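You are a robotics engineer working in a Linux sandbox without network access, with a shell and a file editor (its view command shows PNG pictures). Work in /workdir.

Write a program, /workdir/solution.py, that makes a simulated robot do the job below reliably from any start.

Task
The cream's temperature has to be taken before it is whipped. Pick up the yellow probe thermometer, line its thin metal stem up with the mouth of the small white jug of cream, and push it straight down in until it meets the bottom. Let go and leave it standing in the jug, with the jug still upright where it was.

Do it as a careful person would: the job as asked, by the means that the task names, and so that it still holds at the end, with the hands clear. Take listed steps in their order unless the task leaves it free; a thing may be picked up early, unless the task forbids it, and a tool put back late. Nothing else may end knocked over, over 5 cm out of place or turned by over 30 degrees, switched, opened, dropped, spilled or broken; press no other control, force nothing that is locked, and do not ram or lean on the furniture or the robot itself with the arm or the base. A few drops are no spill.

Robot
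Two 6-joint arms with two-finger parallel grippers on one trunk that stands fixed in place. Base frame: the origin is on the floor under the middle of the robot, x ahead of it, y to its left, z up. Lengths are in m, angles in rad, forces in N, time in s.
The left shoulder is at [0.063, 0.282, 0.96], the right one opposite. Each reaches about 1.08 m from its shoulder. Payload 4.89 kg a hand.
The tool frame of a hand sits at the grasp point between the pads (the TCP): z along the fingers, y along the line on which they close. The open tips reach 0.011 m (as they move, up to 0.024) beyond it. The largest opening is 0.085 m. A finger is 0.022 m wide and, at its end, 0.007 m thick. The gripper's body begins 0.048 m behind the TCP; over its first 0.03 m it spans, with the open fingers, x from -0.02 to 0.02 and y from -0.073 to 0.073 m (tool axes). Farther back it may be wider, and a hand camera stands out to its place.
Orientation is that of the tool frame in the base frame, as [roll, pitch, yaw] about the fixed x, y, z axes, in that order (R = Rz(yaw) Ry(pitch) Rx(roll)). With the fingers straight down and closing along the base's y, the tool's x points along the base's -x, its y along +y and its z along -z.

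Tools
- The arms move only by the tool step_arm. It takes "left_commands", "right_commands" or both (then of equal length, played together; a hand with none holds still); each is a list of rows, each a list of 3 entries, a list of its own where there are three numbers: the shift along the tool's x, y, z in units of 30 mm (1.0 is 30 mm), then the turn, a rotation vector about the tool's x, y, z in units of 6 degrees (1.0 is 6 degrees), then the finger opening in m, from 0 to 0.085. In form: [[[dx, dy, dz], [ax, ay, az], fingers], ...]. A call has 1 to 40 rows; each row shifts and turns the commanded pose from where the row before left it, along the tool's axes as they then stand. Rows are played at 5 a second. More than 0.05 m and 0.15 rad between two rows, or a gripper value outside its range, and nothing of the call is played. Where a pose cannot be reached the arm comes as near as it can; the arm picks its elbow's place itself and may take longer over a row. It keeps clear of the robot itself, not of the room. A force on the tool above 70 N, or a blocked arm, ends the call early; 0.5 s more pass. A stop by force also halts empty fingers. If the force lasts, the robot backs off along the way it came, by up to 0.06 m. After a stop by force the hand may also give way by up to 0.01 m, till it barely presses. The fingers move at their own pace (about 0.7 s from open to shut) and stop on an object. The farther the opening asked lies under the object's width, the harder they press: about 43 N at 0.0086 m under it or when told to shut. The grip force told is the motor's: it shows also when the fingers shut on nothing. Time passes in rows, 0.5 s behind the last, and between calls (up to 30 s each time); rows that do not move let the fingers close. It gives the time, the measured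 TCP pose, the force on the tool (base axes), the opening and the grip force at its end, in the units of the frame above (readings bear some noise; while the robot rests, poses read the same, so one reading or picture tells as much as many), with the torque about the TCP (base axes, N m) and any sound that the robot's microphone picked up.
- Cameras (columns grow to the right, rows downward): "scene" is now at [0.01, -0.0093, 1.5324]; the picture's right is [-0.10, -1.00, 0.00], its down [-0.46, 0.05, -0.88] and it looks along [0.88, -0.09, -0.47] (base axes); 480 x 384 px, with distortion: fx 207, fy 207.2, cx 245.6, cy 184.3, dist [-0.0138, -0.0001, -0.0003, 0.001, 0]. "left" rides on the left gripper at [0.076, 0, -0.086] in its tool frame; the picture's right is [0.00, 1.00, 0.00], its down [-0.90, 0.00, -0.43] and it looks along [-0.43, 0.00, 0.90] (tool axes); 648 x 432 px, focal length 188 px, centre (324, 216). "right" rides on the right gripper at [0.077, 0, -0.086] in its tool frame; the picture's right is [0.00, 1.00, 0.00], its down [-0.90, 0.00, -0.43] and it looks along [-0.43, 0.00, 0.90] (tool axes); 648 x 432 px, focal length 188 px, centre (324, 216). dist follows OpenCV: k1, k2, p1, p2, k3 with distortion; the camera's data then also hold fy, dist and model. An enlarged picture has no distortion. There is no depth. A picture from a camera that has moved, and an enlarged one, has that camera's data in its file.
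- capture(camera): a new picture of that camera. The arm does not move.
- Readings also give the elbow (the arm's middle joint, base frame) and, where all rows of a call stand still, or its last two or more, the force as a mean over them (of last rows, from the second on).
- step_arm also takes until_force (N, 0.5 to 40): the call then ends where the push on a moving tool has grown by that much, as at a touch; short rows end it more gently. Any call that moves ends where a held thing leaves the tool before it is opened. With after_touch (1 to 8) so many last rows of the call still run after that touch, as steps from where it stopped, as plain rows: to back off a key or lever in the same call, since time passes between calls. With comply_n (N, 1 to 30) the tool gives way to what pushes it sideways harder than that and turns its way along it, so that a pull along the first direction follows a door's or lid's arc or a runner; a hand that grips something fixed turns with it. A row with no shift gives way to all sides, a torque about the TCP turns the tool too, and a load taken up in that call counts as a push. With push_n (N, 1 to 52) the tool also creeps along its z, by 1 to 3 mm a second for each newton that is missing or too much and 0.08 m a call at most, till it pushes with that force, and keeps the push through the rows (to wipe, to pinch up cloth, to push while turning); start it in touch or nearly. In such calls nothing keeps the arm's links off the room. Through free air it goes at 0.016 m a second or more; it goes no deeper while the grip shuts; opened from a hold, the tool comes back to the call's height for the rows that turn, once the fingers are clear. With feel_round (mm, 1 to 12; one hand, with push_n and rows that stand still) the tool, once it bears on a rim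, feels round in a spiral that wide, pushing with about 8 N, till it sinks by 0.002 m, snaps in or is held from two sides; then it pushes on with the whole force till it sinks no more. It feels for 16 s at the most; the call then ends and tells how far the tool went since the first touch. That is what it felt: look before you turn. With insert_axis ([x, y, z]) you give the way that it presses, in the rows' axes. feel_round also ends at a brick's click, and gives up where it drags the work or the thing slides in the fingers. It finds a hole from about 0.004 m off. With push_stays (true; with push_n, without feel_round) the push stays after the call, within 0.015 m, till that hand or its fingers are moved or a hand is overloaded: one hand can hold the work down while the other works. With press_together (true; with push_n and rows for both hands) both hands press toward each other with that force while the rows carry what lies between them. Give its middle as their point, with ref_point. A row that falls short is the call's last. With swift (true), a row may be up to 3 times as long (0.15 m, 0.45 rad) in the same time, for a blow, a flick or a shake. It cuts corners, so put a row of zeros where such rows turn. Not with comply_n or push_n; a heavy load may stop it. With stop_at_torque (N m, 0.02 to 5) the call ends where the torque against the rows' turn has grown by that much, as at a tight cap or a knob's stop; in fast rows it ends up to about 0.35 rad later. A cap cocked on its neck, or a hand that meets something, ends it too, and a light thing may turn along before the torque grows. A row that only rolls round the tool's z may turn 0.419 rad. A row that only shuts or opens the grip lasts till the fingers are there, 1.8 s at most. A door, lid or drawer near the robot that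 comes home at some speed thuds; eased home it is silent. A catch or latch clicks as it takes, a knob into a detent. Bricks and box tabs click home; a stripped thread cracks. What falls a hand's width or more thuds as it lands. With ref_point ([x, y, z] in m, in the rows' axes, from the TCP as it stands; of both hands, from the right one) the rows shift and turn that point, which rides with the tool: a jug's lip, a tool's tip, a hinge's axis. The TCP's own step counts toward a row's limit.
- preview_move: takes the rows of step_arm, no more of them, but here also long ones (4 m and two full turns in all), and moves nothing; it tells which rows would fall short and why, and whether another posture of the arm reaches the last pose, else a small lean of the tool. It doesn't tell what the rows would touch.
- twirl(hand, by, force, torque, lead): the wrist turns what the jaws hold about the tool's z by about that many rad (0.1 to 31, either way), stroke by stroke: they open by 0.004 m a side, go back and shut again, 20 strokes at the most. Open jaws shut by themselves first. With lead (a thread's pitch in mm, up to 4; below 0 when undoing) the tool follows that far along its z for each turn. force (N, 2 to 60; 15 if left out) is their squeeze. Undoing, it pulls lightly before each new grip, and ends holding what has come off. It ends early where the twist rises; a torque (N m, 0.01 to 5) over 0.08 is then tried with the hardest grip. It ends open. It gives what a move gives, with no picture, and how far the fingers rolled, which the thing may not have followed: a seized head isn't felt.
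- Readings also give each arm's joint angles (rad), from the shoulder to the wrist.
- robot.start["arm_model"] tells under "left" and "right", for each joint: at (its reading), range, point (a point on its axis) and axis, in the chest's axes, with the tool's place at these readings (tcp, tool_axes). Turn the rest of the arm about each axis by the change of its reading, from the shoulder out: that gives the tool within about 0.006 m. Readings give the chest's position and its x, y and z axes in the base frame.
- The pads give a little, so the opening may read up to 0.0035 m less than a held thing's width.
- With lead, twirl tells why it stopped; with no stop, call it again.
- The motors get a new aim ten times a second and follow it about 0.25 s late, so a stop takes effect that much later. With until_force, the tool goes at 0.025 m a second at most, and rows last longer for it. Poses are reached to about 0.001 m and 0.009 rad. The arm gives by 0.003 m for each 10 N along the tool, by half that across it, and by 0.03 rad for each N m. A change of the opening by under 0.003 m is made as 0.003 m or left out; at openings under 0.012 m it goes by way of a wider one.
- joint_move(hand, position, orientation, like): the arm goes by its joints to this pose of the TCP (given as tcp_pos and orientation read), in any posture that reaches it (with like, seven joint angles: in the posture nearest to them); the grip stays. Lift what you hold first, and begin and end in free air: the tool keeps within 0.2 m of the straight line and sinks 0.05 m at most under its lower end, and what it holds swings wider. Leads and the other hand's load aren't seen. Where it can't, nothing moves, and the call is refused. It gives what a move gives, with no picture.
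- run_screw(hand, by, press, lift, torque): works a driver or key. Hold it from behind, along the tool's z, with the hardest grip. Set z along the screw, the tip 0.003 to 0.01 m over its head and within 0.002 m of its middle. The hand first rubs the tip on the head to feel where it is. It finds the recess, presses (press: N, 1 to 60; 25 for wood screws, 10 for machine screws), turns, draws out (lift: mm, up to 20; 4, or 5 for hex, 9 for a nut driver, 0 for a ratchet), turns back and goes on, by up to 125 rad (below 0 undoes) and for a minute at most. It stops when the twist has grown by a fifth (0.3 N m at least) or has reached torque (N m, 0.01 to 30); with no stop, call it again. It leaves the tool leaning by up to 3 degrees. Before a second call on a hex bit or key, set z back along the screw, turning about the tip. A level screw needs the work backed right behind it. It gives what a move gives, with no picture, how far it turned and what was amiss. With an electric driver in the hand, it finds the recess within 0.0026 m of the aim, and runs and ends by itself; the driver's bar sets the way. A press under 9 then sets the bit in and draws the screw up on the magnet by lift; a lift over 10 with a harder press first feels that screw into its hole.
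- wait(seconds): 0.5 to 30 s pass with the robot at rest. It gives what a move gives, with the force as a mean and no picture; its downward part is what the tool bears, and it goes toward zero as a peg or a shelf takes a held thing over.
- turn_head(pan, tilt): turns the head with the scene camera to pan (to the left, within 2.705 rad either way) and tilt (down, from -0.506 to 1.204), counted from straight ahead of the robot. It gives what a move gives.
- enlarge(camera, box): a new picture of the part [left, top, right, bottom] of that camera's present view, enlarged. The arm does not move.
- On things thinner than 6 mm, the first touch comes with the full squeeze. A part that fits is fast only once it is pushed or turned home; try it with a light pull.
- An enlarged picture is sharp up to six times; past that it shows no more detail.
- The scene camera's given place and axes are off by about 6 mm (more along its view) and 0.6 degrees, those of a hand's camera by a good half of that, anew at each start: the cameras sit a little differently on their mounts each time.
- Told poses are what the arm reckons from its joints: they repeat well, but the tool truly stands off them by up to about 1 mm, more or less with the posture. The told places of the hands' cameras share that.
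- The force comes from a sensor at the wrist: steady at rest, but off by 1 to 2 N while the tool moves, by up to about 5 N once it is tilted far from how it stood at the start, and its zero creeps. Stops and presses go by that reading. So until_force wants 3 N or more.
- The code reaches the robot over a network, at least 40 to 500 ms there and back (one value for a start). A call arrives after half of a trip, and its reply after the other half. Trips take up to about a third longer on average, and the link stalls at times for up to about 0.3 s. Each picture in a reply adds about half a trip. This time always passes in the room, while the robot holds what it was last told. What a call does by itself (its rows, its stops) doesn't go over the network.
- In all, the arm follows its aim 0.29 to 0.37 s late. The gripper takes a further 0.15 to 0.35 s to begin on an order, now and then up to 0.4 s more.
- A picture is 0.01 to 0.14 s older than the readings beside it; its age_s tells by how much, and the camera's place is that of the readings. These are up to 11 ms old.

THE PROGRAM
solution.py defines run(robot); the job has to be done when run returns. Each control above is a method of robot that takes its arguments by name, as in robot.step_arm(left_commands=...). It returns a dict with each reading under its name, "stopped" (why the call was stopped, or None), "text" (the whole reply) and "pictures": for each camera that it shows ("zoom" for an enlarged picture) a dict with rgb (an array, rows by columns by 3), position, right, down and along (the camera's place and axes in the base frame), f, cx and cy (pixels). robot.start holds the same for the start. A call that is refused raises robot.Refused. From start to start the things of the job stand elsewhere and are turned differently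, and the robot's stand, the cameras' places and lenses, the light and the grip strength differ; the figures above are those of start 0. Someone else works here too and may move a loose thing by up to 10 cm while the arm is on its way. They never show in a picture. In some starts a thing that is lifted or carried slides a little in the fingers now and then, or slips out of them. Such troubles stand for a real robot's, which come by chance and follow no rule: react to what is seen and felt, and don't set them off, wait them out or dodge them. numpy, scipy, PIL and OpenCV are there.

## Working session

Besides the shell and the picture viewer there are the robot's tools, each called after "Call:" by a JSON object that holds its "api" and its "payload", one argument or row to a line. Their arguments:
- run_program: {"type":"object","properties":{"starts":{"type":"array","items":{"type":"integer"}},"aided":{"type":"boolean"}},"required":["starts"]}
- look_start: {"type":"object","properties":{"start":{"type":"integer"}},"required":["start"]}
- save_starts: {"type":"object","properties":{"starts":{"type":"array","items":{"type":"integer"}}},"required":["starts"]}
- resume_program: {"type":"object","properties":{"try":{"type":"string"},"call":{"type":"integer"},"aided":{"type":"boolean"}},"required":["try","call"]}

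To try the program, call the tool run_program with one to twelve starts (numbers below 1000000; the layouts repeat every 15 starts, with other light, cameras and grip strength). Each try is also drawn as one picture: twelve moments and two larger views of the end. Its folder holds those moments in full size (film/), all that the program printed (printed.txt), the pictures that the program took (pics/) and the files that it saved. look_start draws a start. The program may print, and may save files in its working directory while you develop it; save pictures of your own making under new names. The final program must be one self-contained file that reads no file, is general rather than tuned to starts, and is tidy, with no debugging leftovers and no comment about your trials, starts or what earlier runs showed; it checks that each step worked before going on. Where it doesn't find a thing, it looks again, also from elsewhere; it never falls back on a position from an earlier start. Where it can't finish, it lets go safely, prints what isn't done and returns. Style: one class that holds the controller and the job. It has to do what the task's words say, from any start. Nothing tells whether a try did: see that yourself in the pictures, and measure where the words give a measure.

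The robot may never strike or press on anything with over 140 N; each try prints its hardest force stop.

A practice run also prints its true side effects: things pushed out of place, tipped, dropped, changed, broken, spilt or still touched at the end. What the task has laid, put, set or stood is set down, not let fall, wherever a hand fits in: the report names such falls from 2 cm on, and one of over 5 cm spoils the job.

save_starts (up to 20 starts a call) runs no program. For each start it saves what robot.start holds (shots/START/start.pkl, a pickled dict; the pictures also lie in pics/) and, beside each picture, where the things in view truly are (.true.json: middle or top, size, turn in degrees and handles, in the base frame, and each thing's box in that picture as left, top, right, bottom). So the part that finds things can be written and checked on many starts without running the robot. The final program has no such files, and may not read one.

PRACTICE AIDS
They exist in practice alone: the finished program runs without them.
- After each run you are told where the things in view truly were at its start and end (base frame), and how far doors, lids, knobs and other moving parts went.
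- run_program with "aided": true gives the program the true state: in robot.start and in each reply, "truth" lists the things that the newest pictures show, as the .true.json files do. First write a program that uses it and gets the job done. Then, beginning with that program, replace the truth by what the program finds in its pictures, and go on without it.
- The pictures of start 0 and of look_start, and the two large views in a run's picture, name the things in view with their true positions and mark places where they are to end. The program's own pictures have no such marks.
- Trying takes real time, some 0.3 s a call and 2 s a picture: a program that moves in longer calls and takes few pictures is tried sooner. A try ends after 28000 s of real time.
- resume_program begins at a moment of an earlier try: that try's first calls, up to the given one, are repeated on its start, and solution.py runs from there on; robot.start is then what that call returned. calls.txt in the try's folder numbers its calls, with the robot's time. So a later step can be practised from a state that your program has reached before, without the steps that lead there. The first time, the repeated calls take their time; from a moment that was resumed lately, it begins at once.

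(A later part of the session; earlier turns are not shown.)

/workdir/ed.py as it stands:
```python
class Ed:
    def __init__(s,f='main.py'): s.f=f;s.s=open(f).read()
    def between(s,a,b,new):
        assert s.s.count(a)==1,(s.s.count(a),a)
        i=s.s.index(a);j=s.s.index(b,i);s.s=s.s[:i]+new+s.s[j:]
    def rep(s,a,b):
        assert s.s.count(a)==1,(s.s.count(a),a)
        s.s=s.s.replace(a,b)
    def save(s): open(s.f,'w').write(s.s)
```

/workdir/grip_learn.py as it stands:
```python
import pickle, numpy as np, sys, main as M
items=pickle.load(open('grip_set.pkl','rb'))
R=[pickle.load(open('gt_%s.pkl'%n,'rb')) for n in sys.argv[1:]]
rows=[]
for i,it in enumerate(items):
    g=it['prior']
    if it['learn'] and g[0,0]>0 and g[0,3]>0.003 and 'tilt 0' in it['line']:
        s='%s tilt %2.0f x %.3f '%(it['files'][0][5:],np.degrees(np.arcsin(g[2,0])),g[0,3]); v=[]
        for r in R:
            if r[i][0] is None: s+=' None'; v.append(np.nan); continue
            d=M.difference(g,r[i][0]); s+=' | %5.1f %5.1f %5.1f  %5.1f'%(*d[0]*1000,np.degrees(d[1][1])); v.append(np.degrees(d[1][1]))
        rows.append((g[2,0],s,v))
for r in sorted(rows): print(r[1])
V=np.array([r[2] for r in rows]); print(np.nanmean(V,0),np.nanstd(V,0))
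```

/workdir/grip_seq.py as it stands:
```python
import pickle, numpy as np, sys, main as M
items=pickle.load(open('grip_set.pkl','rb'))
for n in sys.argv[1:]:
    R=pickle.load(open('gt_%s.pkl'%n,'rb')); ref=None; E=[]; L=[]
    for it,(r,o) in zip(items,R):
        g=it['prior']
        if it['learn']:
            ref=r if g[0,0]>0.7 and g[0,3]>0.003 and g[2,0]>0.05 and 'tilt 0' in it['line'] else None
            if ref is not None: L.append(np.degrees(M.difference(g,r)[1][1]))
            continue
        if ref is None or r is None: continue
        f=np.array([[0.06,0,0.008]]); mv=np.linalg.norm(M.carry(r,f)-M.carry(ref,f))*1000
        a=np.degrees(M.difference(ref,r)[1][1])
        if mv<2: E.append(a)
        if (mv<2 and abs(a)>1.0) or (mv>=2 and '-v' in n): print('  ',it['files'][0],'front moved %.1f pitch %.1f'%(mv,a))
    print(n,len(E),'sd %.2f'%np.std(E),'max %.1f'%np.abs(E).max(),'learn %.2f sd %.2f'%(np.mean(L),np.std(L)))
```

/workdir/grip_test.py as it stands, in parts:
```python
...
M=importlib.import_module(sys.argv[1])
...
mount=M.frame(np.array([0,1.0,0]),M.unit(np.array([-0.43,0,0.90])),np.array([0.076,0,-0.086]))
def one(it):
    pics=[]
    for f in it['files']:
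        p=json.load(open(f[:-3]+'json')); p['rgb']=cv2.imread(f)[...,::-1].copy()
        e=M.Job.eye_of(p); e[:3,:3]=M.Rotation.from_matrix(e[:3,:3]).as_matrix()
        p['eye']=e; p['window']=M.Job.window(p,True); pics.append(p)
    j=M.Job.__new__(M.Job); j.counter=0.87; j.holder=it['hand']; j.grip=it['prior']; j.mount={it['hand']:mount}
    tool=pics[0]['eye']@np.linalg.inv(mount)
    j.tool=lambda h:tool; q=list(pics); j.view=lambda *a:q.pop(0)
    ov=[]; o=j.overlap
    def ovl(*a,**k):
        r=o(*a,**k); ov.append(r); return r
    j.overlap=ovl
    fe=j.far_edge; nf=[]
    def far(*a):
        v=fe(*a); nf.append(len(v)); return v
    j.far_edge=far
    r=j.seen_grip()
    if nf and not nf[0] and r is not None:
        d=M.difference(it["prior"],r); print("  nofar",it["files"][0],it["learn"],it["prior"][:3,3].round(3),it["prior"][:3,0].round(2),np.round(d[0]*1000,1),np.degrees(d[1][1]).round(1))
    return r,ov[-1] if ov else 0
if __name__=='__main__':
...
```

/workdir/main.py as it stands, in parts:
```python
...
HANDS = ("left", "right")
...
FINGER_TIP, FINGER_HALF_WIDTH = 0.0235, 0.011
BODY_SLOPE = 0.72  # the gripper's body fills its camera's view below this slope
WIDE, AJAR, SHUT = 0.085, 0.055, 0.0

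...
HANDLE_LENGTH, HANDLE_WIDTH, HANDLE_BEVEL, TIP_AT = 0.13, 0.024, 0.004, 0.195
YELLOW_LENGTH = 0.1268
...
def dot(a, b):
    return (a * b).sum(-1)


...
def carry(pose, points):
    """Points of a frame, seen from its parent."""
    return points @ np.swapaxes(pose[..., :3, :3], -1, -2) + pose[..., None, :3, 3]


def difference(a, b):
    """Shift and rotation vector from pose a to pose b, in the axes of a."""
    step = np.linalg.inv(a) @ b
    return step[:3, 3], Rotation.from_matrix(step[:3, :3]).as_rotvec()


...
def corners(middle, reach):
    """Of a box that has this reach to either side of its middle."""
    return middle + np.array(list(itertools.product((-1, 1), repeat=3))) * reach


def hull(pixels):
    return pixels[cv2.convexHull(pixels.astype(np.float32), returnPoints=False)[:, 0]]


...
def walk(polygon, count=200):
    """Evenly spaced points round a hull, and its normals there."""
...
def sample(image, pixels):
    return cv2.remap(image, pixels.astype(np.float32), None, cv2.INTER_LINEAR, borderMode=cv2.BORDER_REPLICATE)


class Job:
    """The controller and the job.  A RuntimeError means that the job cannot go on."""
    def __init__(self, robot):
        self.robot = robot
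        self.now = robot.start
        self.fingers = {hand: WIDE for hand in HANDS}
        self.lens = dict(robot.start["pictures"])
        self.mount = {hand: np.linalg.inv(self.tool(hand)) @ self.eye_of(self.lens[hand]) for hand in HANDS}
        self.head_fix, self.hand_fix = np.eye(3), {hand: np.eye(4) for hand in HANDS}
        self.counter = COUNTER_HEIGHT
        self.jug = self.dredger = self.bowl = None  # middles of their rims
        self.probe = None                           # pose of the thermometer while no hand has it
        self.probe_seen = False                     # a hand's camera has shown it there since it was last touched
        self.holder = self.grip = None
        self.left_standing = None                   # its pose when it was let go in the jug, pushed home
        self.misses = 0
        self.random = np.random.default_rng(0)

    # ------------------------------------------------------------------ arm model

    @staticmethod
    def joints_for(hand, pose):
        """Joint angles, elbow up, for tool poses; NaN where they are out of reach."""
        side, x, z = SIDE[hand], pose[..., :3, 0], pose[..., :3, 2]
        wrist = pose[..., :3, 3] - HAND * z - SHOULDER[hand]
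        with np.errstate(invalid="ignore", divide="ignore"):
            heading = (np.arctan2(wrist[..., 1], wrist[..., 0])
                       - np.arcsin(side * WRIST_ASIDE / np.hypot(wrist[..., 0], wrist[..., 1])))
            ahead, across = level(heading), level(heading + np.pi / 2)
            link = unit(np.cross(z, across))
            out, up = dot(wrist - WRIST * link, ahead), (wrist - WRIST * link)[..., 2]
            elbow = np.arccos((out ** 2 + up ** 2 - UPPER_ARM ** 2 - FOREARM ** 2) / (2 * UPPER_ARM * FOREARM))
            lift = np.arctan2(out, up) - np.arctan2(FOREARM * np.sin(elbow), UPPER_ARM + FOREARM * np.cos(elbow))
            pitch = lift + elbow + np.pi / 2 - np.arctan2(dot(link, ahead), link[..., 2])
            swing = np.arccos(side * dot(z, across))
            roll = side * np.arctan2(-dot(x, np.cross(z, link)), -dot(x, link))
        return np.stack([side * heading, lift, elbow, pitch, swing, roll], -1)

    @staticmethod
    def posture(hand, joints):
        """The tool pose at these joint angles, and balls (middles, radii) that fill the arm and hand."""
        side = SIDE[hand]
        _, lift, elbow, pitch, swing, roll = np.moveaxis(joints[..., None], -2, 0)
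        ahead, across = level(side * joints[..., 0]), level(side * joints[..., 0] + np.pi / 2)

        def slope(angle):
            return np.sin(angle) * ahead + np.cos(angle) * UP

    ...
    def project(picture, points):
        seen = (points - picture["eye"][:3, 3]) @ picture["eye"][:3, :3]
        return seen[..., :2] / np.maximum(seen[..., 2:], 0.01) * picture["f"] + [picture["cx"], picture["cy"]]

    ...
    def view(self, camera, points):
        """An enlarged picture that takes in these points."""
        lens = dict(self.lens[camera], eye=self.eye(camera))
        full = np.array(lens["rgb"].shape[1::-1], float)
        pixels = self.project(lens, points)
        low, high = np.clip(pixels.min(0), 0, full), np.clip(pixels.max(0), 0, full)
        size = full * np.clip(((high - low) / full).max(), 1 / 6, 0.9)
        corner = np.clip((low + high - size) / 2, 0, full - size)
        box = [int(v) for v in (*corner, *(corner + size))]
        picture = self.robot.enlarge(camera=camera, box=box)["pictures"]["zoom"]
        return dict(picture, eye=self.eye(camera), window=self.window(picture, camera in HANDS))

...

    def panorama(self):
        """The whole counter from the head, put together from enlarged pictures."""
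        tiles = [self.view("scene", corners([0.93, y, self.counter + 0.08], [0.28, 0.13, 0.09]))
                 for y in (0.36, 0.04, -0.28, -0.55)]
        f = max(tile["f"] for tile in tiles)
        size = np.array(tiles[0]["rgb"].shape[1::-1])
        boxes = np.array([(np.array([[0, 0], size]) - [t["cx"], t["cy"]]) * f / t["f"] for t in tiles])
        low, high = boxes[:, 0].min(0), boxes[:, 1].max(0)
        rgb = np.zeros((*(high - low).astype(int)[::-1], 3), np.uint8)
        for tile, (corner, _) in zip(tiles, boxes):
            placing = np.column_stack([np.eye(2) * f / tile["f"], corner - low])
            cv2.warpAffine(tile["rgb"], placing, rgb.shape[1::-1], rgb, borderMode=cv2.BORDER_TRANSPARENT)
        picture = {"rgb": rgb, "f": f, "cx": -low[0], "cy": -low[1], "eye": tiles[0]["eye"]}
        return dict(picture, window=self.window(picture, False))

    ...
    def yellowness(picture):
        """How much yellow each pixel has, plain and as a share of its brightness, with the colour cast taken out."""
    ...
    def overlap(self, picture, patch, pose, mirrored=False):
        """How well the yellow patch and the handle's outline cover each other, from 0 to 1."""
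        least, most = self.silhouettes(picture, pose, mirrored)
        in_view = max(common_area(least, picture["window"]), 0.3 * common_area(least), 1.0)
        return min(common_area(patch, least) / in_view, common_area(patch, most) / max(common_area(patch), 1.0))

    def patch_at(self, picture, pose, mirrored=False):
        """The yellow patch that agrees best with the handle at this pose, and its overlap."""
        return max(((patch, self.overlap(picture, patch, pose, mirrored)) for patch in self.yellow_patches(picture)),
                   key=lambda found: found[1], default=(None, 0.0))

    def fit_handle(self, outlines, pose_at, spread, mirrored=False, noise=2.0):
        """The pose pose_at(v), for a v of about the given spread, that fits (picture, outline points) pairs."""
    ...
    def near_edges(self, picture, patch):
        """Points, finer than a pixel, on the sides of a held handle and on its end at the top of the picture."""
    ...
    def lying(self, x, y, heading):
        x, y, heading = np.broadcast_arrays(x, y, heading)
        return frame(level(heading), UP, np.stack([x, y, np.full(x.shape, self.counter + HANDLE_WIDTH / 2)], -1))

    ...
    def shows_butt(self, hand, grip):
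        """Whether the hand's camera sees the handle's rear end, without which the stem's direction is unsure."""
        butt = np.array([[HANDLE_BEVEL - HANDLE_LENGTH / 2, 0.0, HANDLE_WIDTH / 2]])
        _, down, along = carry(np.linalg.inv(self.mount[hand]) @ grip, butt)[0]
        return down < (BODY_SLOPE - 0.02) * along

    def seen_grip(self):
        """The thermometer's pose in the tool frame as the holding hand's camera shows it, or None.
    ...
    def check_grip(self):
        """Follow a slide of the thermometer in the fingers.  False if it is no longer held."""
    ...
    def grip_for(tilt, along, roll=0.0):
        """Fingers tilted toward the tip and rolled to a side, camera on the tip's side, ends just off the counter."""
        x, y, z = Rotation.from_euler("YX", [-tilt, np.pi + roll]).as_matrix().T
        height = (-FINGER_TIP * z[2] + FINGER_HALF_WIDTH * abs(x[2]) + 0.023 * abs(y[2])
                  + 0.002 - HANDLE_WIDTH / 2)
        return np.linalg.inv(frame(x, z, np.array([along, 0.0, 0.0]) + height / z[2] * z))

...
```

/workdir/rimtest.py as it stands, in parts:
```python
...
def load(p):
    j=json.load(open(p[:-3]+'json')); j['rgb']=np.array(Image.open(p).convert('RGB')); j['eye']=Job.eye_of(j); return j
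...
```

View /workdir/m.png

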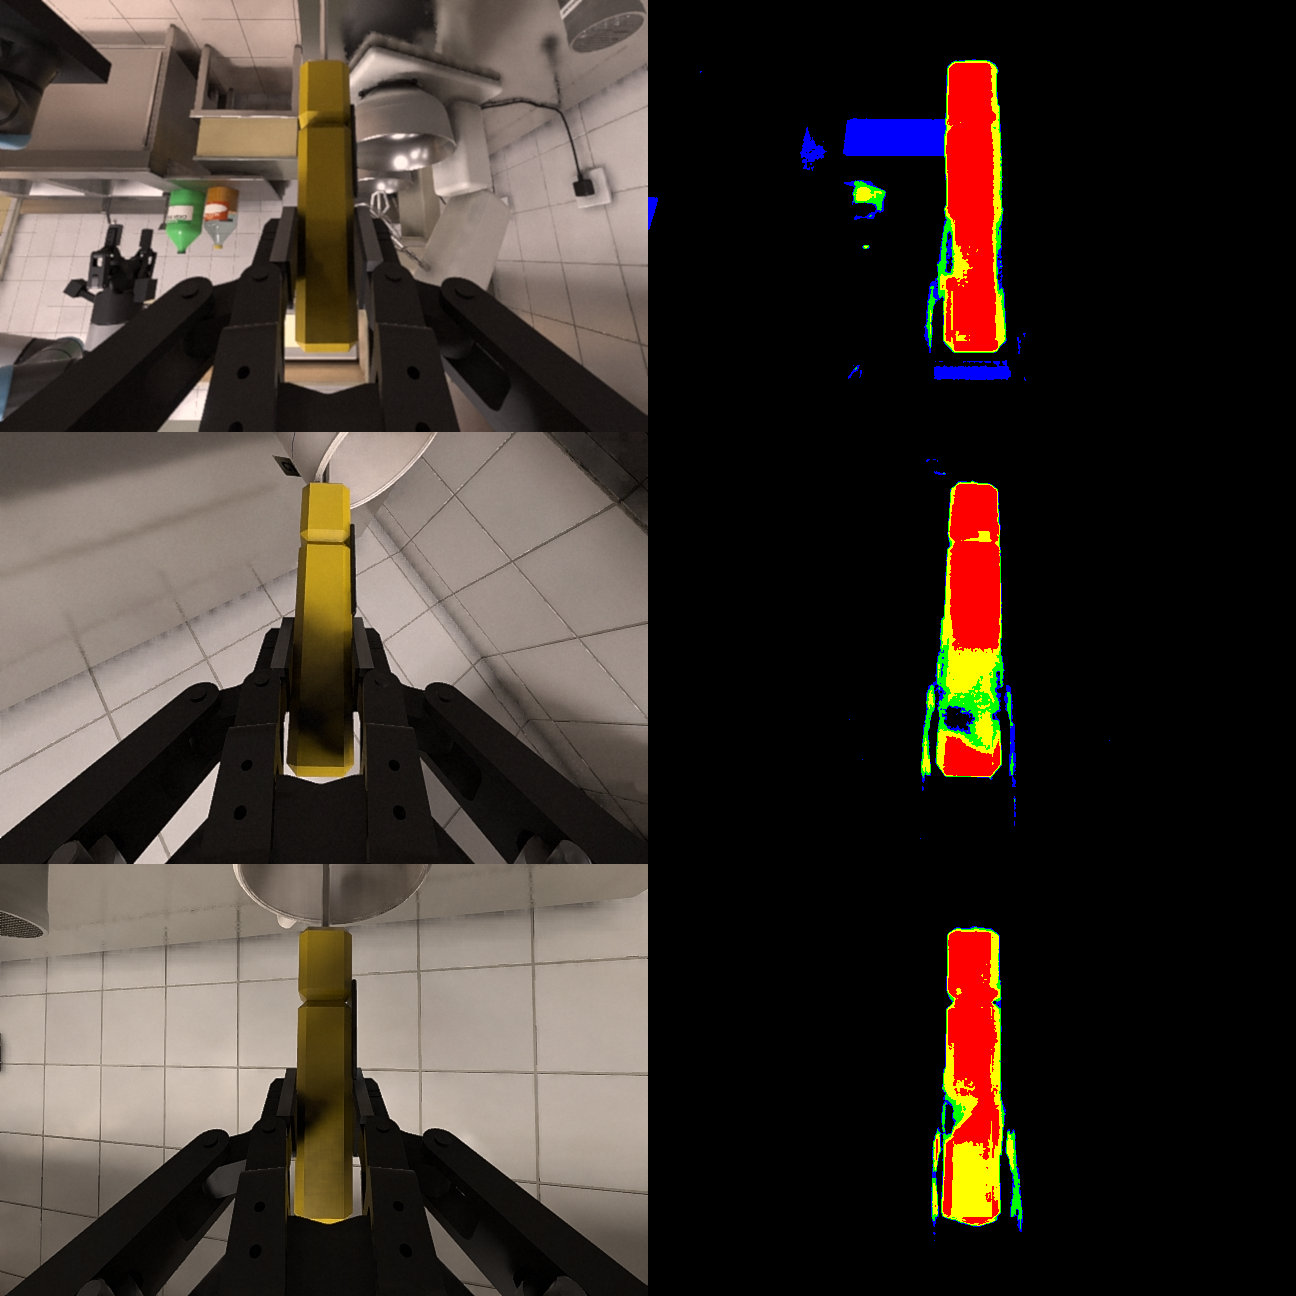

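```bash
cd /workdir && python3 - <<'E'
from ed import Ed
e=Ed()
e.between("    def far_edge(self, picture, pose):","    def lying(self",'''    def far_edge(self, picture, pose, end):
        """Points on that end (an x) of a held handle which lies low in the picture; None where it is hidden."""
        left, right = self.project(picture, carry(pose, np.array([[end, -0.011, 0.008], [end, 0.011, 0.008]])))[:, 0]
        columns, rows = np.linspace(left, right, 240), np.arange(0, picture["window"][:, 1].max(), 0.5)
        amount, purity = (sample(image, np.dstack(np.meshgrid(columns, rows))) for image in self.yellowness(picture))
        last = rows[(purity > 0.22).mean(1) > 0.06].max(initial=0)
        middle = slice(70, -70)
        fall = np.maximum(-np.diff(amount[:, middle].mean(1)), 0) * (np.abs(rows[1:] - last - 0.5) < 3.5)
        if last > rows[-1] - 3 or fall.sum() < 7:
            return None
        row = fall ** 2 @ (rows[1:] - 0.25) / dot(fall, fall)
        return np.column_stack(np.broadcast_arrays(columns[middle], row))

''')
e.between("    def shows_butt(self, hand, grip):","    def seen_grip(self):",'''    def shows_butt(self, hand, grip):
        """Whether the hand's camera sees the handle's rear end, without which the stem's direction is unsure."""
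        butt = np.array([[HANDLE_BEVEL - HANDLE_LENGTH / 2, 0.0, HANDLE_WIDTH / 2]])
        _, down, along = carry(np.linalg.inv(self.mount[hand]) @ grip, butt)[0]
        return down < (BODY_SLOPE - 0.05) * along

''')
e.between("        pose = self.fit_handle([(whole, walk(patch)[0])], pose_at, spread)\n","    def check_grip(self):",'''        rough = self.fit_handle([(whole, walk(patch)[0])], pose_at, spread)
        end = 0.052 * np.sign(self.grip[0, 0])
        close = self.view(hand, carry(rough, corners([end, 0.0, 0.008], [0.022, 0.02, 0.004])))
        near_patch, far_edge = self.patch_at(close, rough)[0], self.far_edge(whole, rough, -end)
        if near_patch is None or far_edge is None:
            return None
        outlines = [(whole, far_edge), (close, self.near_edges(close, near_patch))]
        pose = self.fit_handle(outlines, pose_at, spread, noise=0.5)
        return np.linalg.inv(tool) @ pose if self.overlap(whole, patch, pose) > 0.7 else None

''')
e.rep("np.array([YELLOW_LENGTH, ","np.array([HANDLE_LENGTH, ")
e.rep("= 0.13, 0.024, 0.004, 0.195\nYELLOW_LENGTH = 0.1268","= 0.127, 0.024, 0.004, 0.195")
e.save()
E
python3 - <<'E'
s=open('/workdir/grip_test.py').read()
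s=s.replace("nf.append(len(v))","nf.append(v is not None)")
i=s.index("    if nf and not nf[0]"); j=s.index("    return r,ov")
s=s[:i]+"    if nf and not nf[0]:\n        if it['prior'][0,0]>0 and it['prior'][0,3]>0.003: print('  nofar',it['files'][0],it['learn'],it['prior'][:3,3].round(3),it['prior'][:3,0].round(2))\n        return None,1.0\n"+s[j:]
open('/workdir/grip_test.py','w').write(s)
E
OMP_NUM_THREADS=1 python3 grip_test.py main | sort; python3 grip_seq.py main; python3 grip_learn.py main | tail -1; python3 - <<'E'
import pickle, numpy as np, sys
sys.path.insert(0,'/workdir'); import main as M
items=pickle.load(open('/workdir/grip_set.pkl','rb')); R=pickle.load(open('/workdir/gt_main.pkl','rb'))
for it,(r,o) in zip(items,R):
    if r is None: continue
    d=M.difference(it['prior'],r); a=np.degrees(d[1][1])
    if abs(a)>2.5: print(it['files'][0],it['learn'],it['prior'][:3,3].round(3),it['prior'][:3,0].round(2),round(o,2),np.round(d[0]*1000,1),round(a,1), it['line'].split('TH')[-1][:75])
E
```

```text
318 none 48 [0.763 0.876 0.902 0.926 0.952]
runs/021_start7/pics/032_zoom.png False [-0.043 -0.     0.029] [ 0.89  0.   -0.46] 0.8 (array([ 5. ,  0.1, -4.5]), np.float64(8.0))
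runs/021_start7/pics/036_zoom.png False [-0.043 -0.     0.029] [ 0.89  0.   -0.46] 0.79 (array([ 0.4, -2.5, -1. ]), np.float64(3.8))
runs/025_start3/pics/136_zoom.png False [ 0.009 -0.001  0.038] [0.96 0.   0.28] 0.76 (array([-3. , -0.8, 14.2]), np.float64(1.9))
runs/025_start3/pics/145_zoom.png False [ 0.009 -0.001  0.037] [0.96 0.   0.28] 0.76 (array([-3. , -0.8, 14.1]), np.float64(1.7))
runs/025_start3/pics/153_zoom.png False [ 0.009 -0.001  0.037] [0.96 0.   0.29] 0.76 (array([-0.1, -0.6, 13.9]), np.float64(1.3))
runs/025_start7/pics/194_zoom.png False [ 0.011 -0.001  0.03 ] [0.94 0.   0.34] 0.83 (array([-3.9, -2.7,  6.5]), np.float64(-8.2))
runs/026_start16/pics/058_zoom.png False [ 0.016 -0.002  0.07 ] [-0.78 -0.   -0.62] 0.66 None
runs/026_start22/pics/081_zoom.png True [-0.032  0.     0.033] [ 0.91  0.   -0.42] 0.85 (array([ 3. ,  4. , -5.9]), np.float64(8.1))
   runs/025_start0/pics/105_zoom.png front moved 1.7 pitch 1.6
   runs/025_start0/pics/109_zoom.png front moved 2.0 pitch 1.9
   runs/025_start0/pics/115_zoom.png front moved 1.8 pitch 1.6
   runs/025_start8/pics/106_zoom.png front moved 1.4 pitch 1.3
   runs/026_start19/pics/086_zoom.png front moved 0.7 pitch 1.2
main 77 sd 0.46 max 1.9 learn -0.18 sd 0.35
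[-0.20607406] [0.36490946]
runs/021_start1/pics/035_zoom.png False [0.013 0.    0.02 ] [-0.81 -0.   -0.58] 0.91 [ 1.2 -3.6 -3.2] 4.9  [0.797, -0.133, 0.941] yaw 90.0 tilt 6 ft [0.916, 0.966] ; JUG [0.801, 0.1
runs/021_start7/pics/025_zoom.png True [-0.033  0.     0.029] [ 0.94 -0.   -0.34] 0.95 [ 6.9  0.4 -3.8] 7.5  [0.791, 0.154, 0.882] yaw -115.0 tilt 0 ft [0.87, 0.894] ; JUG [0.966, 0.2
runs/021_start7/pics/032_zoom.png False [-0.043 -0.     0.029] [ 0.89  0.   -0.46] 0.8 [ 5.   0.1 -4.5] 8.0  [0.773, 0.181, 0.94] yaw -90.0 tilt 8 ft [0.911, 0.969] ; JUG [0.966, 0.21
runs/021_start7/pics/036_zoom.png False [-0.043 -0.     0.029] [ 0.89  0.   -0.46] 0.79 [ 0.4 -2.5 -1. ] 3.8  [0.773, 0.182, 0.89] yaw -90.0 tilt 8 ft [0.861, 0.919] ; JUG [0.966, 0.21
runs/022_start11/pics/093_zoom.png False [ 0.011 -0.     0.02 ] [ 0.94 -0.    0.34] 0.95 [ 4.9  0.3 -3.5] 3.0  [1.012, 0.142, 1.137] yaw -48.0 tilt 88 ft [1.007, 1.268] ; JUG [1.013, 0.
runs/022_start14/pics/086_zoom.png False [ 0.009 -0.     0.018] [ 0.92 -0.    0.39] 0.91 [ 3.5  3.2 -3.8] -2.8  [1.09, 0.294, 1.134] yaw 167.0 tilt 87 ft [1.004, 1.265] ; JUG [1.091, 0.2
runs/022_start14/pics/091_zoom.png False [ 0.008 -0.001  0.024] [ 0.93 -0.    0.38] 0.95 [-0.3  2.6 -0.5] -2.7  [1.086, 0.294, 1.136] yaw 165.0 tilt 87 ft [1.005, 1.266] ; JUG [1.091, 0.
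runs/022_start14/pics/095_zoom.png False [ 0.009 -0.     0.02 ] [ 0.92 -0.    0.39] 0.92 [ 2.9  3.  -2.4] -2.7  [1.089, 0.294, 1.135] yaw 175.0 tilt 87 ft [1.004, 1.265] ; JUG [1.091, 0.
runs/022_start14/pics/101_zoom.png False [ 0.009 -0.     0.02 ] [ 0.92 -0.    0.39] 0.91 [ 3.   2.9 -2.3] -2.7  [1.088, 0.293, 1.004] yaw 175.0 tilt 87 ft [0.874, 1.134] ; JUG [1.091, 0.
runs/022_start4/pics/116_zoom.png False [0.018 0.    0.023] [0.93 0.   0.38] 0.89 [8.5 0.2 2.3] 21.1  [0.799, 0.293, 1.136] yaw 165.0 tilt 90 ft [1.006, 1.267] ; JUG [0.799, 0.
runs/022_start4/pics/122_zoom.png False [0.018 0.    0.024] [0.93 0.   0.36] 0.94 [-0.5 -0.9 -0.3] 3.3  [0.799, 0.293, 1.004] yaw 164.0 tilt 90 ft [0.874, 1.134] ; JUG [0.799, 0.
runs/022_start9/pics/058_zoom.png False [-0.037 -0.     0.015] [ 0.96  0.   -0.29] 0.94 [ 2.1 -0.8 -7.6] 5.1  [0.821, -0.145, 0.936] yaw 44.0 tilt 7 ft [0.908, 0.964] ; JUG [0.773, 0.0
runs/025_start0/pics/065_zoom.png False [-0.012  0.     0.013] [ 1.  0. -0.] 0.89 [1.6 3.5 8.7] -4.9  [0.822, -0.169, 0.902] yaw -90.0 tilt 0 ft [0.89, 0.915] ; JUG [0.7, 0.273
runs/025_start0/pics/146_zoom.png False [0.005 0.004 0.031] [0.96 0.   0.27] 0.92 [0.4 0.4 1.1] 3.2  [0.697, 0.273, 1.004] yaw -4.0 tilt 93 ft [0.874, 1.135] ; JUG [0.7, 0.273
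runs/025_start13/pics/087_zoom.png False [ 0.012 -0.     0.015] [ 1.   -0.    0.09] 0.9 [  5.   -1.7 -11. ] 10.2  [1.098, 0.207, 1.132] yaw -13.0 tilt 100 ft [1.001, 1.262] ; JUG [1.04, 0.
runs/025_start13/pics/143_zoom.png False [0.011 0.002 0.019] [0.88 0.   0.48] 0.97 [3.7 0.5 1.8] 4.5  [1.04, 0.268, 1.134] yaw 15.0 tilt 94 ft [1.003, 1.264] ; JUG [1.04, 0.272
runs/025_start13/pics/148_zoom.png False [0.012 0.002 0.02 ] [0.87 0.   0.49] 0.94 [ 2.9 -0.1  2.2] 4.1  [1.038, 0.269, 1.135] yaw -16.0 tilt 94 ft [1.004, 1.265] ; JUG [1.04, 0.2
runs/025_start13/pics/153_zoom.png False [0.012 0.002 0.02 ] [0.87 0.   0.49] 0.98 [4.6 0.2 0.6] 3.8  [1.04, 0.268, 1.004] yaw -16.0 tilt 95 ft [0.873, 1.134] ; JUG [1.04, 0.27
runs/025_start3/pics/128_zoom.png False [0.008 0.001 0.021] [0.97 0.   0.22] 0.94 [ 3.2  1.3 -1.3] 5.8  [0.869, 0.117, 1.137] yaw -48.0 tilt 90 ft [1.007, 1.268]
runs/025_start3/pics/132_zoom.png False [ 0.01  -0.     0.026] [0.95 0.   0.32] 0.91 [ 4.   1.8 -0.6] 11.1  [0.863, 0.124, 1.14] yaw 132.0 tilt 90 ft [1.009, 1.27]
runs/025_start3/pics/141_zoom.png False [ 0.01  -0.     0.026] [0.95 0.   0.32] 0.94 [ 4.1  1.6 -0.4] 11.1  [0.863, 0.124, 1.14] yaw 139.0 tilt 91 ft [1.009, 1.27]
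runs/025_start3/pics/149_zoom.png False [ 0.01  -0.     0.025] [0.95 0.   0.31] 0.92 [ 4.9  1.7 -0.9] 12.6  [0.864, 0.124, 1.14] yaw 123.0 tilt 90 ft [1.009, 1.27]
runs/025_start3/pics/157_zoom.png False [ 0.013 -0.     0.024] [0.95 0.   0.31] 0.95 [ 4.6 -0.1  4.2] -3.8  [0.872, -0.149, 0.95] yaw -45.0 tilt 90 ft [0.931, 0.969] ; JUG [0.863, 0.
runs/025_start3/pics/205_zoom.png False [0.013 0.    0.024] [ 0.92 -0.    0.38] 0.87 [3.9 2.  7.4] 16.9  [0.863, 0.125, 1.004] yaw 109.0 tilt 90 ft [0.874, 1.134] ; JUG [0.863, 0.
runs/025_start7/pics/191_zoom.png True [ 0.011 -0.001  0.03 ] [0.94 0.   0.34] 0.95 [ 0.5 -0.5  1.4] 2.6  [0.986, 0.242, 0.982] yaw -133.0 tilt 58 ft [0.867, 1.098] ; JUG [0.963, 0
runs/025_start7/pics/194_zoom.png False [ 0.011 -0.001  0.03 ] [0.94 0.   0.34] 0.83 [-3.9 -2.7  6.5] -8.2  [0.956, 0.215, 1.011] yaw 164.0 tilt 87 ft [0.88, 1.141] ; JUG [0.96, 0.20
runs/025_start7/pics/198_zoom.png False [0.015 0.001 0.034] [0.84 0.   0.54] 0.92 [-10.4  -0.6   6.3] -20.2  [0.956, 0.215, 1.14] yaw 164.0 tilt 87 ft [1.009, 1.271] ; JUG [0.96, 0.20
runs/025_start8/pics/139_zoom.png True [ 0.006 -0.     0.029] [0.83 0.   0.56] 0.96 [ 1.  -0.2  2.7] 4.8  [0.969, 0.357, 0.982] yaw 102.0 tilt 92 ft [0.868, 1.097] ; JUG [0.958, 0.
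runs/025_start8/pics/143_zoom.png False [ 0.006 -0.     0.029] [0.83 0.   0.56] 0.94 [0.9 0.2 2.5] 4.4  [0.959, 0.394, 1.003] yaw 22.0 tilt 97 ft [0.873, 1.134] ; JUG [0.958, 0.3
runs/025_start8/pics/146_zoom.png False [ 0.006 -0.     0.029] [0.83 0.   0.56] 0.94 [3.5 0.2 5.5] 9.4  [0.959, 0.393, 1.133] yaw 22.0 tilt 97 ft [1.002, 1.264] ; JUG [0.958, 0.3
runs/025_start8/pics/150_zoom.png False [ 0.007 -0.     0.029] [0.81 0.   0.58] 0.96 [ 1.2 -0.2  3.6] 5.9  [0.957, 0.393, 1.136] yaw 38.0 tilt 95 ft [1.006, 1.267] ; JUG [0.958, 0.3
runs/025_start8/pics/155_zoom.png False [ 0.006 -0.     0.029] [0.83 0.   0.56] 0.95 [2.9 0.  4.9] 8.5  [0.959, 0.395, 1.135] yaw 19.0 tilt 97 ft [1.005, 1.266] ; JUG [0.958, 0.3
runs/025_start8/pics/159_zoom.png False [ 0.007 -0.     0.029] [0.81 0.   0.58] 0.97 [1.4 0.1 3.7] 6.3  [0.959, 0.395, 1.137] yaw 24.0 tilt 96 ft [1.006, 1.267] ; JUG [0.958, 0.3
runs/025_start8/pics/165_zoom.png False [ 0.006 -0.     0.029] [0.83 0.   0.56] 0.96 [ 1.  -0.1  2.7] 4.8  [0.958, 0.395, 1.004] yaw 23.0 tilt 96 ft [0.873, 1.134] ; JUG [0.958, 0.3
runs/025_start8/pics/191_zoom.png True [0.008 0.    0.026] [0.79 0.   0.61] 0.85 [ 3.6 -0.1  7.7] 12.4  [0.966, 0.358, 0.982] yaw 96.0 tilt 95 ft [0.868, 1.097] ; JUG [0.959, 0.3
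runs/025_start8/pics/194_zoom.png False [0.008 0.    0.026] [0.79 0.   0.61] 0.96 [1.2 0.6 3.8] 5.6  [0.96, 0.393, 1.004] yaw 19.0 tilt 98 ft [0.873, 1.134] ; JUG [0.959, 0.39
runs/025_start8/pics/198_zoom.png False [0.008 0.    0.026] [0.79 0.   0.61] 0.96 [2.2 0.6 5. ] 7.5  [0.96, 0.394, 1.133] yaw 19.0 tilt 98 ft [1.002, 1.263] ; JUG [0.959, 0.39
runs/025_start8/pics/202_zoom.png False [0.008 0.    0.026] [0.79 0.   0.61] 0.96 [1.8 0.7 4.4] 6.7  [0.959, 0.394, 1.136] yaw 21.0 tilt 98 ft [1.005, 1.266] ; JUG [0.959, 0.3
runs/025_start8/pics/207_zoom.png False [0.008 0.    0.026] [0.79 0.   0.61] 0.96 [0.9 0.7 3.9] 6.0  [0.959, 0.394, 1.003] yaw 20.0 tilt 98 ft [0.872, 1.134] ; JUG [0.959, 0.3
runs/026_start22/pics/025_zoom.png True [-0.033 -0.     0.029] [ 0.94  0.   -0.34] 0.93 [ 3.8  3.7 -5.4] 7.5  [0.793, 0.154, 0.882] yaw -115.0 tilt 0 ft [0.87, 0.894] ; JUG [0.966, 0.2
runs/026_start22/pics/053_zoom.png True [-0.033  0.     0.029] [ 0.94 -0.   -0.34] 0.94 [ 3.1  3.8 -6.1] 8.4  [0.797, 0.153, 0.882] yaw -113.0 tilt 0 ft [0.87, 0.894] ; JUG [0.966, 0.2
runs/026_start22/pics/081_zoom.png True [-0.032  0.     0.033] [ 0.91  0.   -0.42] 0.85 [ 3.   4.  -5.9] 8.1  [0.8, 0.152, 0.882] yaw -112.0 tilt 0 ft [0.87, 0.894] ; JUG [0.966, 0.21,
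runs/026_start22/pics/108_zoom.png True [0.028 0.    0.039] [-0.82 -0.   -0.57] 0.95 [ 0.8 -2.4  1.4] -6.7  [0.796, 0.154, 0.882] yaw -113.0 tilt 0 ft [0.87, 0.894] ; JUG [0.966, 0.2
runs/026_start22/pics/159_zoom.png True [-0.03   0.     0.036] [ 0.87 -0.   -0.5 ] 0.95 [-5.4  1.1  0. ] 3.0  [0.803, 0.146, 0.882] yaw -107.0 tilt 0 ft [0.87, 0.894] ; JUG [0.966, 0.2
runs/026_start22/pics/162_zoom.png False [-0.03   0.     0.036] [ 0.87 -0.   -0.5 ] 0.97 [-5.2  1.2  0.2] 2.9  [0.803, 0.146, 0.952] yaw -107.0 tilt 0 ft [0.94, 0.964] ; JUG [0.966, 0.2
runs/026_start23/pics/038_zoom.png False [ 0.02  -0.     0.014] [ 0.99 -0.    0.12] 0.92 [ 0.2  5.8 -2.2] -2.5  [0.955, 0.385, 1.139] yaw -126.0 tilt 87 ft [1.008, 1.269] ; JUG [0.958, 0
runs/026_start26/pics/031_zoom.png True [-0.035 -0.     0.013] [ 1. -0. -0.] 0.87 [  0.1  -0.5 -11.6] -5.0  [0.839, -0.148, 0.882] yaw -144.0 tilt 0 ft [0.87, 0.894] ; JUG [1.013, 0.
runs/026_start26/pics/035_zoom.png False [-0.035 -0.     0.013] [ 1. -0. -0.] 0.92 [-1.8 -1.4 -5.3] -12.3  [0.839, -0.148, 0.952] yaw -144.0 tilt 0 ft [0.94, 0.965] ; JUG [1.013, 0.
runs/026_start26/pics/039_zoom.png False [-0.043  0.001  0.013] [ 1.   -0.   -0.08] 0.94 [ 9.4  0.9 -2.4] -9.7  [0.795, -0.114, 0.947] yaw -105.0 tilt 4 ft [0.925, 0.969] ; JUG [1.013, 0
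runs/026_start26/pics/042_zoom.png False [-0.043  0.001  0.013] [ 1.   -0.   -0.08] 0.9 [ -0.9   0.5 -13.2] -4.3  [0.793, -0.114, 0.902] yaw -105.0 tilt 4 ft [0.88, 0.924] ; JUG [1.013, 0.
runs/026_start26/pics/082_zoom.png False [ 0.022 -0.     0.02 ] [ 0.75 -0.    0.66] 0.93 [ 5.7 -0.7 -4. ] 4.4  [0.792, -0.117, 0.955] yaw -106.0 tilt 10 ft [0.92, 0.99] ; JUG [1.013, 0.
runs/026_start26/pics/124_zoom.png False [ 0.021 -0.     0.022] [0.79 0.   0.61] 0.91 [-0.1  0.1 -8.6] -7.9  [1.015, 0.139, 1.135] yaw 163.0 tilt 83 ft [1.004, 1.265] ; JUG [1.013, 0.
```

```bash
cd /workdir && cat > t3.py <<'E'
import cv2,numpy as np,json,glob
ims=[];S=[]
for d in sorted(glob.glob('shots/*/pics'))+sorted(glob.glob('runs/026*/pics')):
    for h in ('left','right'):
        f=f'{d}/000_{h}.png'; rgb=cv2.imread(f); j=json.load(open(f[:-3]+'json'))
        g=cv2.GaussianBlur(rgb.mean(2),(0,0),0.7); c=int(round(j['cx']))
        out=[]
        for dc in (0,-10,10):
            col=g[:,c+dc-1:c+dc+2].mean(1); r0=int(j['cy']+0.6*j['f']); r1=int(j['cy']+0.9*j['f'])
            k=np.argmin(np.diff(np.log(col[r0:r1]+5)))+r0+0.5; out.append((k-j['cy'])/j['f'])
        S.append(out); ims.append(rgb[300:400,274:374]); 
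S=np.array(S); print(np.sort(S[:,0]).round(3)); print(np.sort(S[:,1:].min(1)).round(3))
cv2.imwrite('m.png',np.vstack([np.hstack(ims[i:i+12]) for i in range(0,48,12)]))
E
python3 t3.py
```

```text
[0.615 0.631 0.636 0.642 0.647 0.647 0.652 0.674 0.674 0.679 0.684 0.69
 0.695 0.7   0.7   0.706 0.706 0.706 0.711 0.711 0.711 0.716 0.716 0.716
 0.716 0.727 0.727 0.727 0.732 0.732 0.743 0.743 0.748 0.748 0.753 0.753
 0.759 0.764 0.764 0.764 0.764 0.78  0.785 0.791 0.791 0.801 0.807 0.812
 0.817 0.823 0.828 0.833 0.839 0.86 ]
[0.599 0.62  0.626 0.631 0.636 0.642 0.658 0.658 0.668 0.668 0.674 0.674
 0.679 0.684 0.684 0.69  0.69  0.69  0.695 0.695 0.7   0.7   0.7   0.706
 0.711 0.711 0.711 0.716 0.716 0.727 0.727 0.732 0.732 0.737 0.737 0.743
 0.748 0.748 0.748 0.753 0.764 0.769 0.775 0.775 0.785 0.791 0.796 0.801
 0.807 0.812 0.817 0.823 0.844 0.887]
```

View /workdir/m.png

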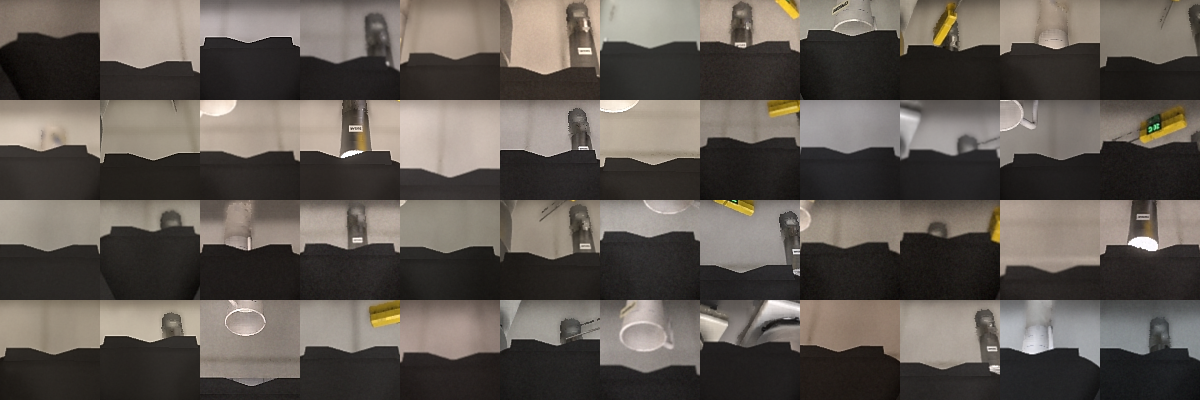

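```bash
cd /workdir && python3 - <<'E'
from ed import Ed
e=Ed()
e.rep('''BODY_SLOPE = 0.72  # the gripper's body fills its camera's view below this slope
''','')
e.rep('''        self.head_fix, self.hand_fix =''','''        self.body = {hand: self.body_slope(self.lens[hand]) for hand in HANDS}
        self.head_fix, self.hand_fix =''')
e.rep("window=self.window(picture, camera in HANDS))","window=self.window(picture, self.body.get(camera, np.inf)))")
e.between('''    @staticmethod
    def window(picture, from_hand):''','''    def panorama(self):''','''    @staticmethod
    def body_slope(picture):
        """The slope below which the gripper's dark body fills the middle of its camera's picture."""
        slopes = np.arange(0.95, 0.58, -0.002)
        pixels = np.dstack(np.meshgrid(np.linspace(-0.06, 0.06, 25), slopes)) * picture["f"]
        grey = np.median(sample(picture["rgb"].mean(2), pixels + [picture["cx"], picture["cy"]]), 1)
        dark = np.logical_and.accumulate(grey < 1.3 * np.median(grey[:40]) + 10)
        return slopes[max(dark.sum() - 1, 0)] - 0.015

    @staticmethod
    def window(picture, slope=np.inf):
        """The hull of the part of a picture above a slope."""
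        bottom, right = np.array(picture["rgb"].shape[:2]) - 1.0
        bottom = np.clip(picture["cy"] + slope * picture["f"], 1.0, bottom)
        return hull(np.array([[0, 0], [right, 0], [right, bottom], [0, bottom]]))

''')
e.rep("window=self.window(picture, False))","window=self.window(picture))")
e.rep("return down < (BODY_SLOPE - 0.05) * along","return down < (self.body[hand] - 0.04) * along")
e.save()
E
cat > t3.py <<'E'
import cv2,numpy as np,json,glob,pickle
from main import *
ims=[]
for d in sorted(glob.glob('shots/*/pics'))+sorted(glob.glob('runs/026*/pics')):
    for h in ('left','right'):
        f=f'{d}/000_{h}.png'; rgb=cv2.imread(f); j=json.load(open(f[:-3]+'json')); j['rgb']=rgb
        s=Job.body_slope(j); im=rgb.copy(); r=int(round(j['cy']+s*j['f'])); im[r,300:348:2]=(0,0,255); ims.append(im[300:400,274:374])
cv2.imwrite('m.png',np.vstack([np.hstack(ims[i:i+9]) for i in range(0,54,9)]))
class R: pass
for i in range(15):
    r=R();r.start=pickle.load(open(f'shots/{i}/start.pkl','rb'));j=Job(r)
    for h in HANDS:
        o=[]
        for along in (-0.03,-0.02,-0.007):
            g=j.grip_for(np.radians(20),along); _,d,a=carry(np.linalg.inv(j.mount[h])@g,np.array([[-0.0595,0,0.012]]))[0]; o.append(j.body[h]-d/a)
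        print(i,h,j.mount[h][:3,3].round(4),round(j.body[h],3),np.round(o,3))
E
python3 t3.py
```

```text
0 left [ 0.0765  0.0002 -0.0861] 0.631 [ 0.157  0.077 -0.027]
0 right [ 0.0761 -0.0003 -0.0861] 0.785 [0.314 0.233 0.13 ]
1 left [ 0.0762  0.0003 -0.0869] 0.655 [0.187 0.106 0.003]
1 right [ 0.0768 -0.0008 -0.0864] 0.755 [0.281 0.201 0.098]
2 left [ 0.0765 -0.0003 -0.0867] 0.737 [0.27  0.189 0.087]
2 right [ 0.0772 -0.0004 -0.0862] 0.735 [0.259 0.179 0.076]
3 left [ 0.0767  0.0007 -0.0867] 0.839 [0.368 0.287 0.185]
3 right [ 0.0759 -0.0005 -0.0864] 0.729 [0.26  0.18  0.076]
4 left [ 0.0774 -0.0003 -0.0868] 0.773 [0.3   0.22  0.118]
4 right [ 0.0772  0.0007 -0.0862] 0.661 [0.185 0.105 0.002]
5 left [ 0.0769 -0.0004 -0.0869] 0.713 [0.245 0.165 0.063]
5 right [ 0.0771  0.0002 -0.0863] 0.725 [0.252 0.171 0.069]
6 left [ 0.0767 -0.0003 -0.0864] 0.739 [0.265 0.185 0.082]
6 right [ 0.0768 -0.0003 -0.0863] 0.683 [0.207 0.126 0.023]
7 left [ 0.077  -0.0004 -0.0866] 0.699 [0.226 0.146 0.043]
7 right [ 0.0774  0.0004 -0.0862] 0.597 [ 0.119  0.039 -0.064]
8 left [ 0.0771  0.0001 -0.0866] 0.697 [0.222 0.142 0.039]
8 right [ 0.0766  0.0004 -0.0864] 0.691 [0.217 0.137 0.034]
9 left [ 0.0772  0.0003 -0.0867] 0.709 [0.235 0.155 0.053]
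9 right [ 0.076   0.0004 -0.0862] 0.743 [0.272 0.191 0.088]
10 left [ 0.0768 -0.0001 -0.0868] 0.745 [0.276 0.196 0.094]
10 right [ 0.0771  0.     -0.0861] 0.825 [0.35  0.269 0.167]
11 left [ 0.0771  0.0003 -0.0866] 0.685 [0.212 0.132 0.03 ]
11 right [ 0.0765  0.0001 -0.0861] 0.673 [0.197 0.116 0.013]
12 left [ 0.0763  0.     -0.0867] 0.619 [ 0.152  0.072 -0.031]
12 right [ 0.0769 -0.0001 -0.0863] 0.687 [0.214 0.134 0.031]
13 left [ 0.0765  0.0002 -0.0864] 0.689 [0.218 0.138 0.035]
13 right [ 0.0766 -0.0004 -0.0864] 0.765 [0.292 0.212 0.109]
14 left [ 0.077  -0.0003 -0.0868] 0.695 [0.224 0.143 0.041]
14 right [ 0.0772  0.0003 -0.0858] 0.747 [0.269 0.188 0.085]
```

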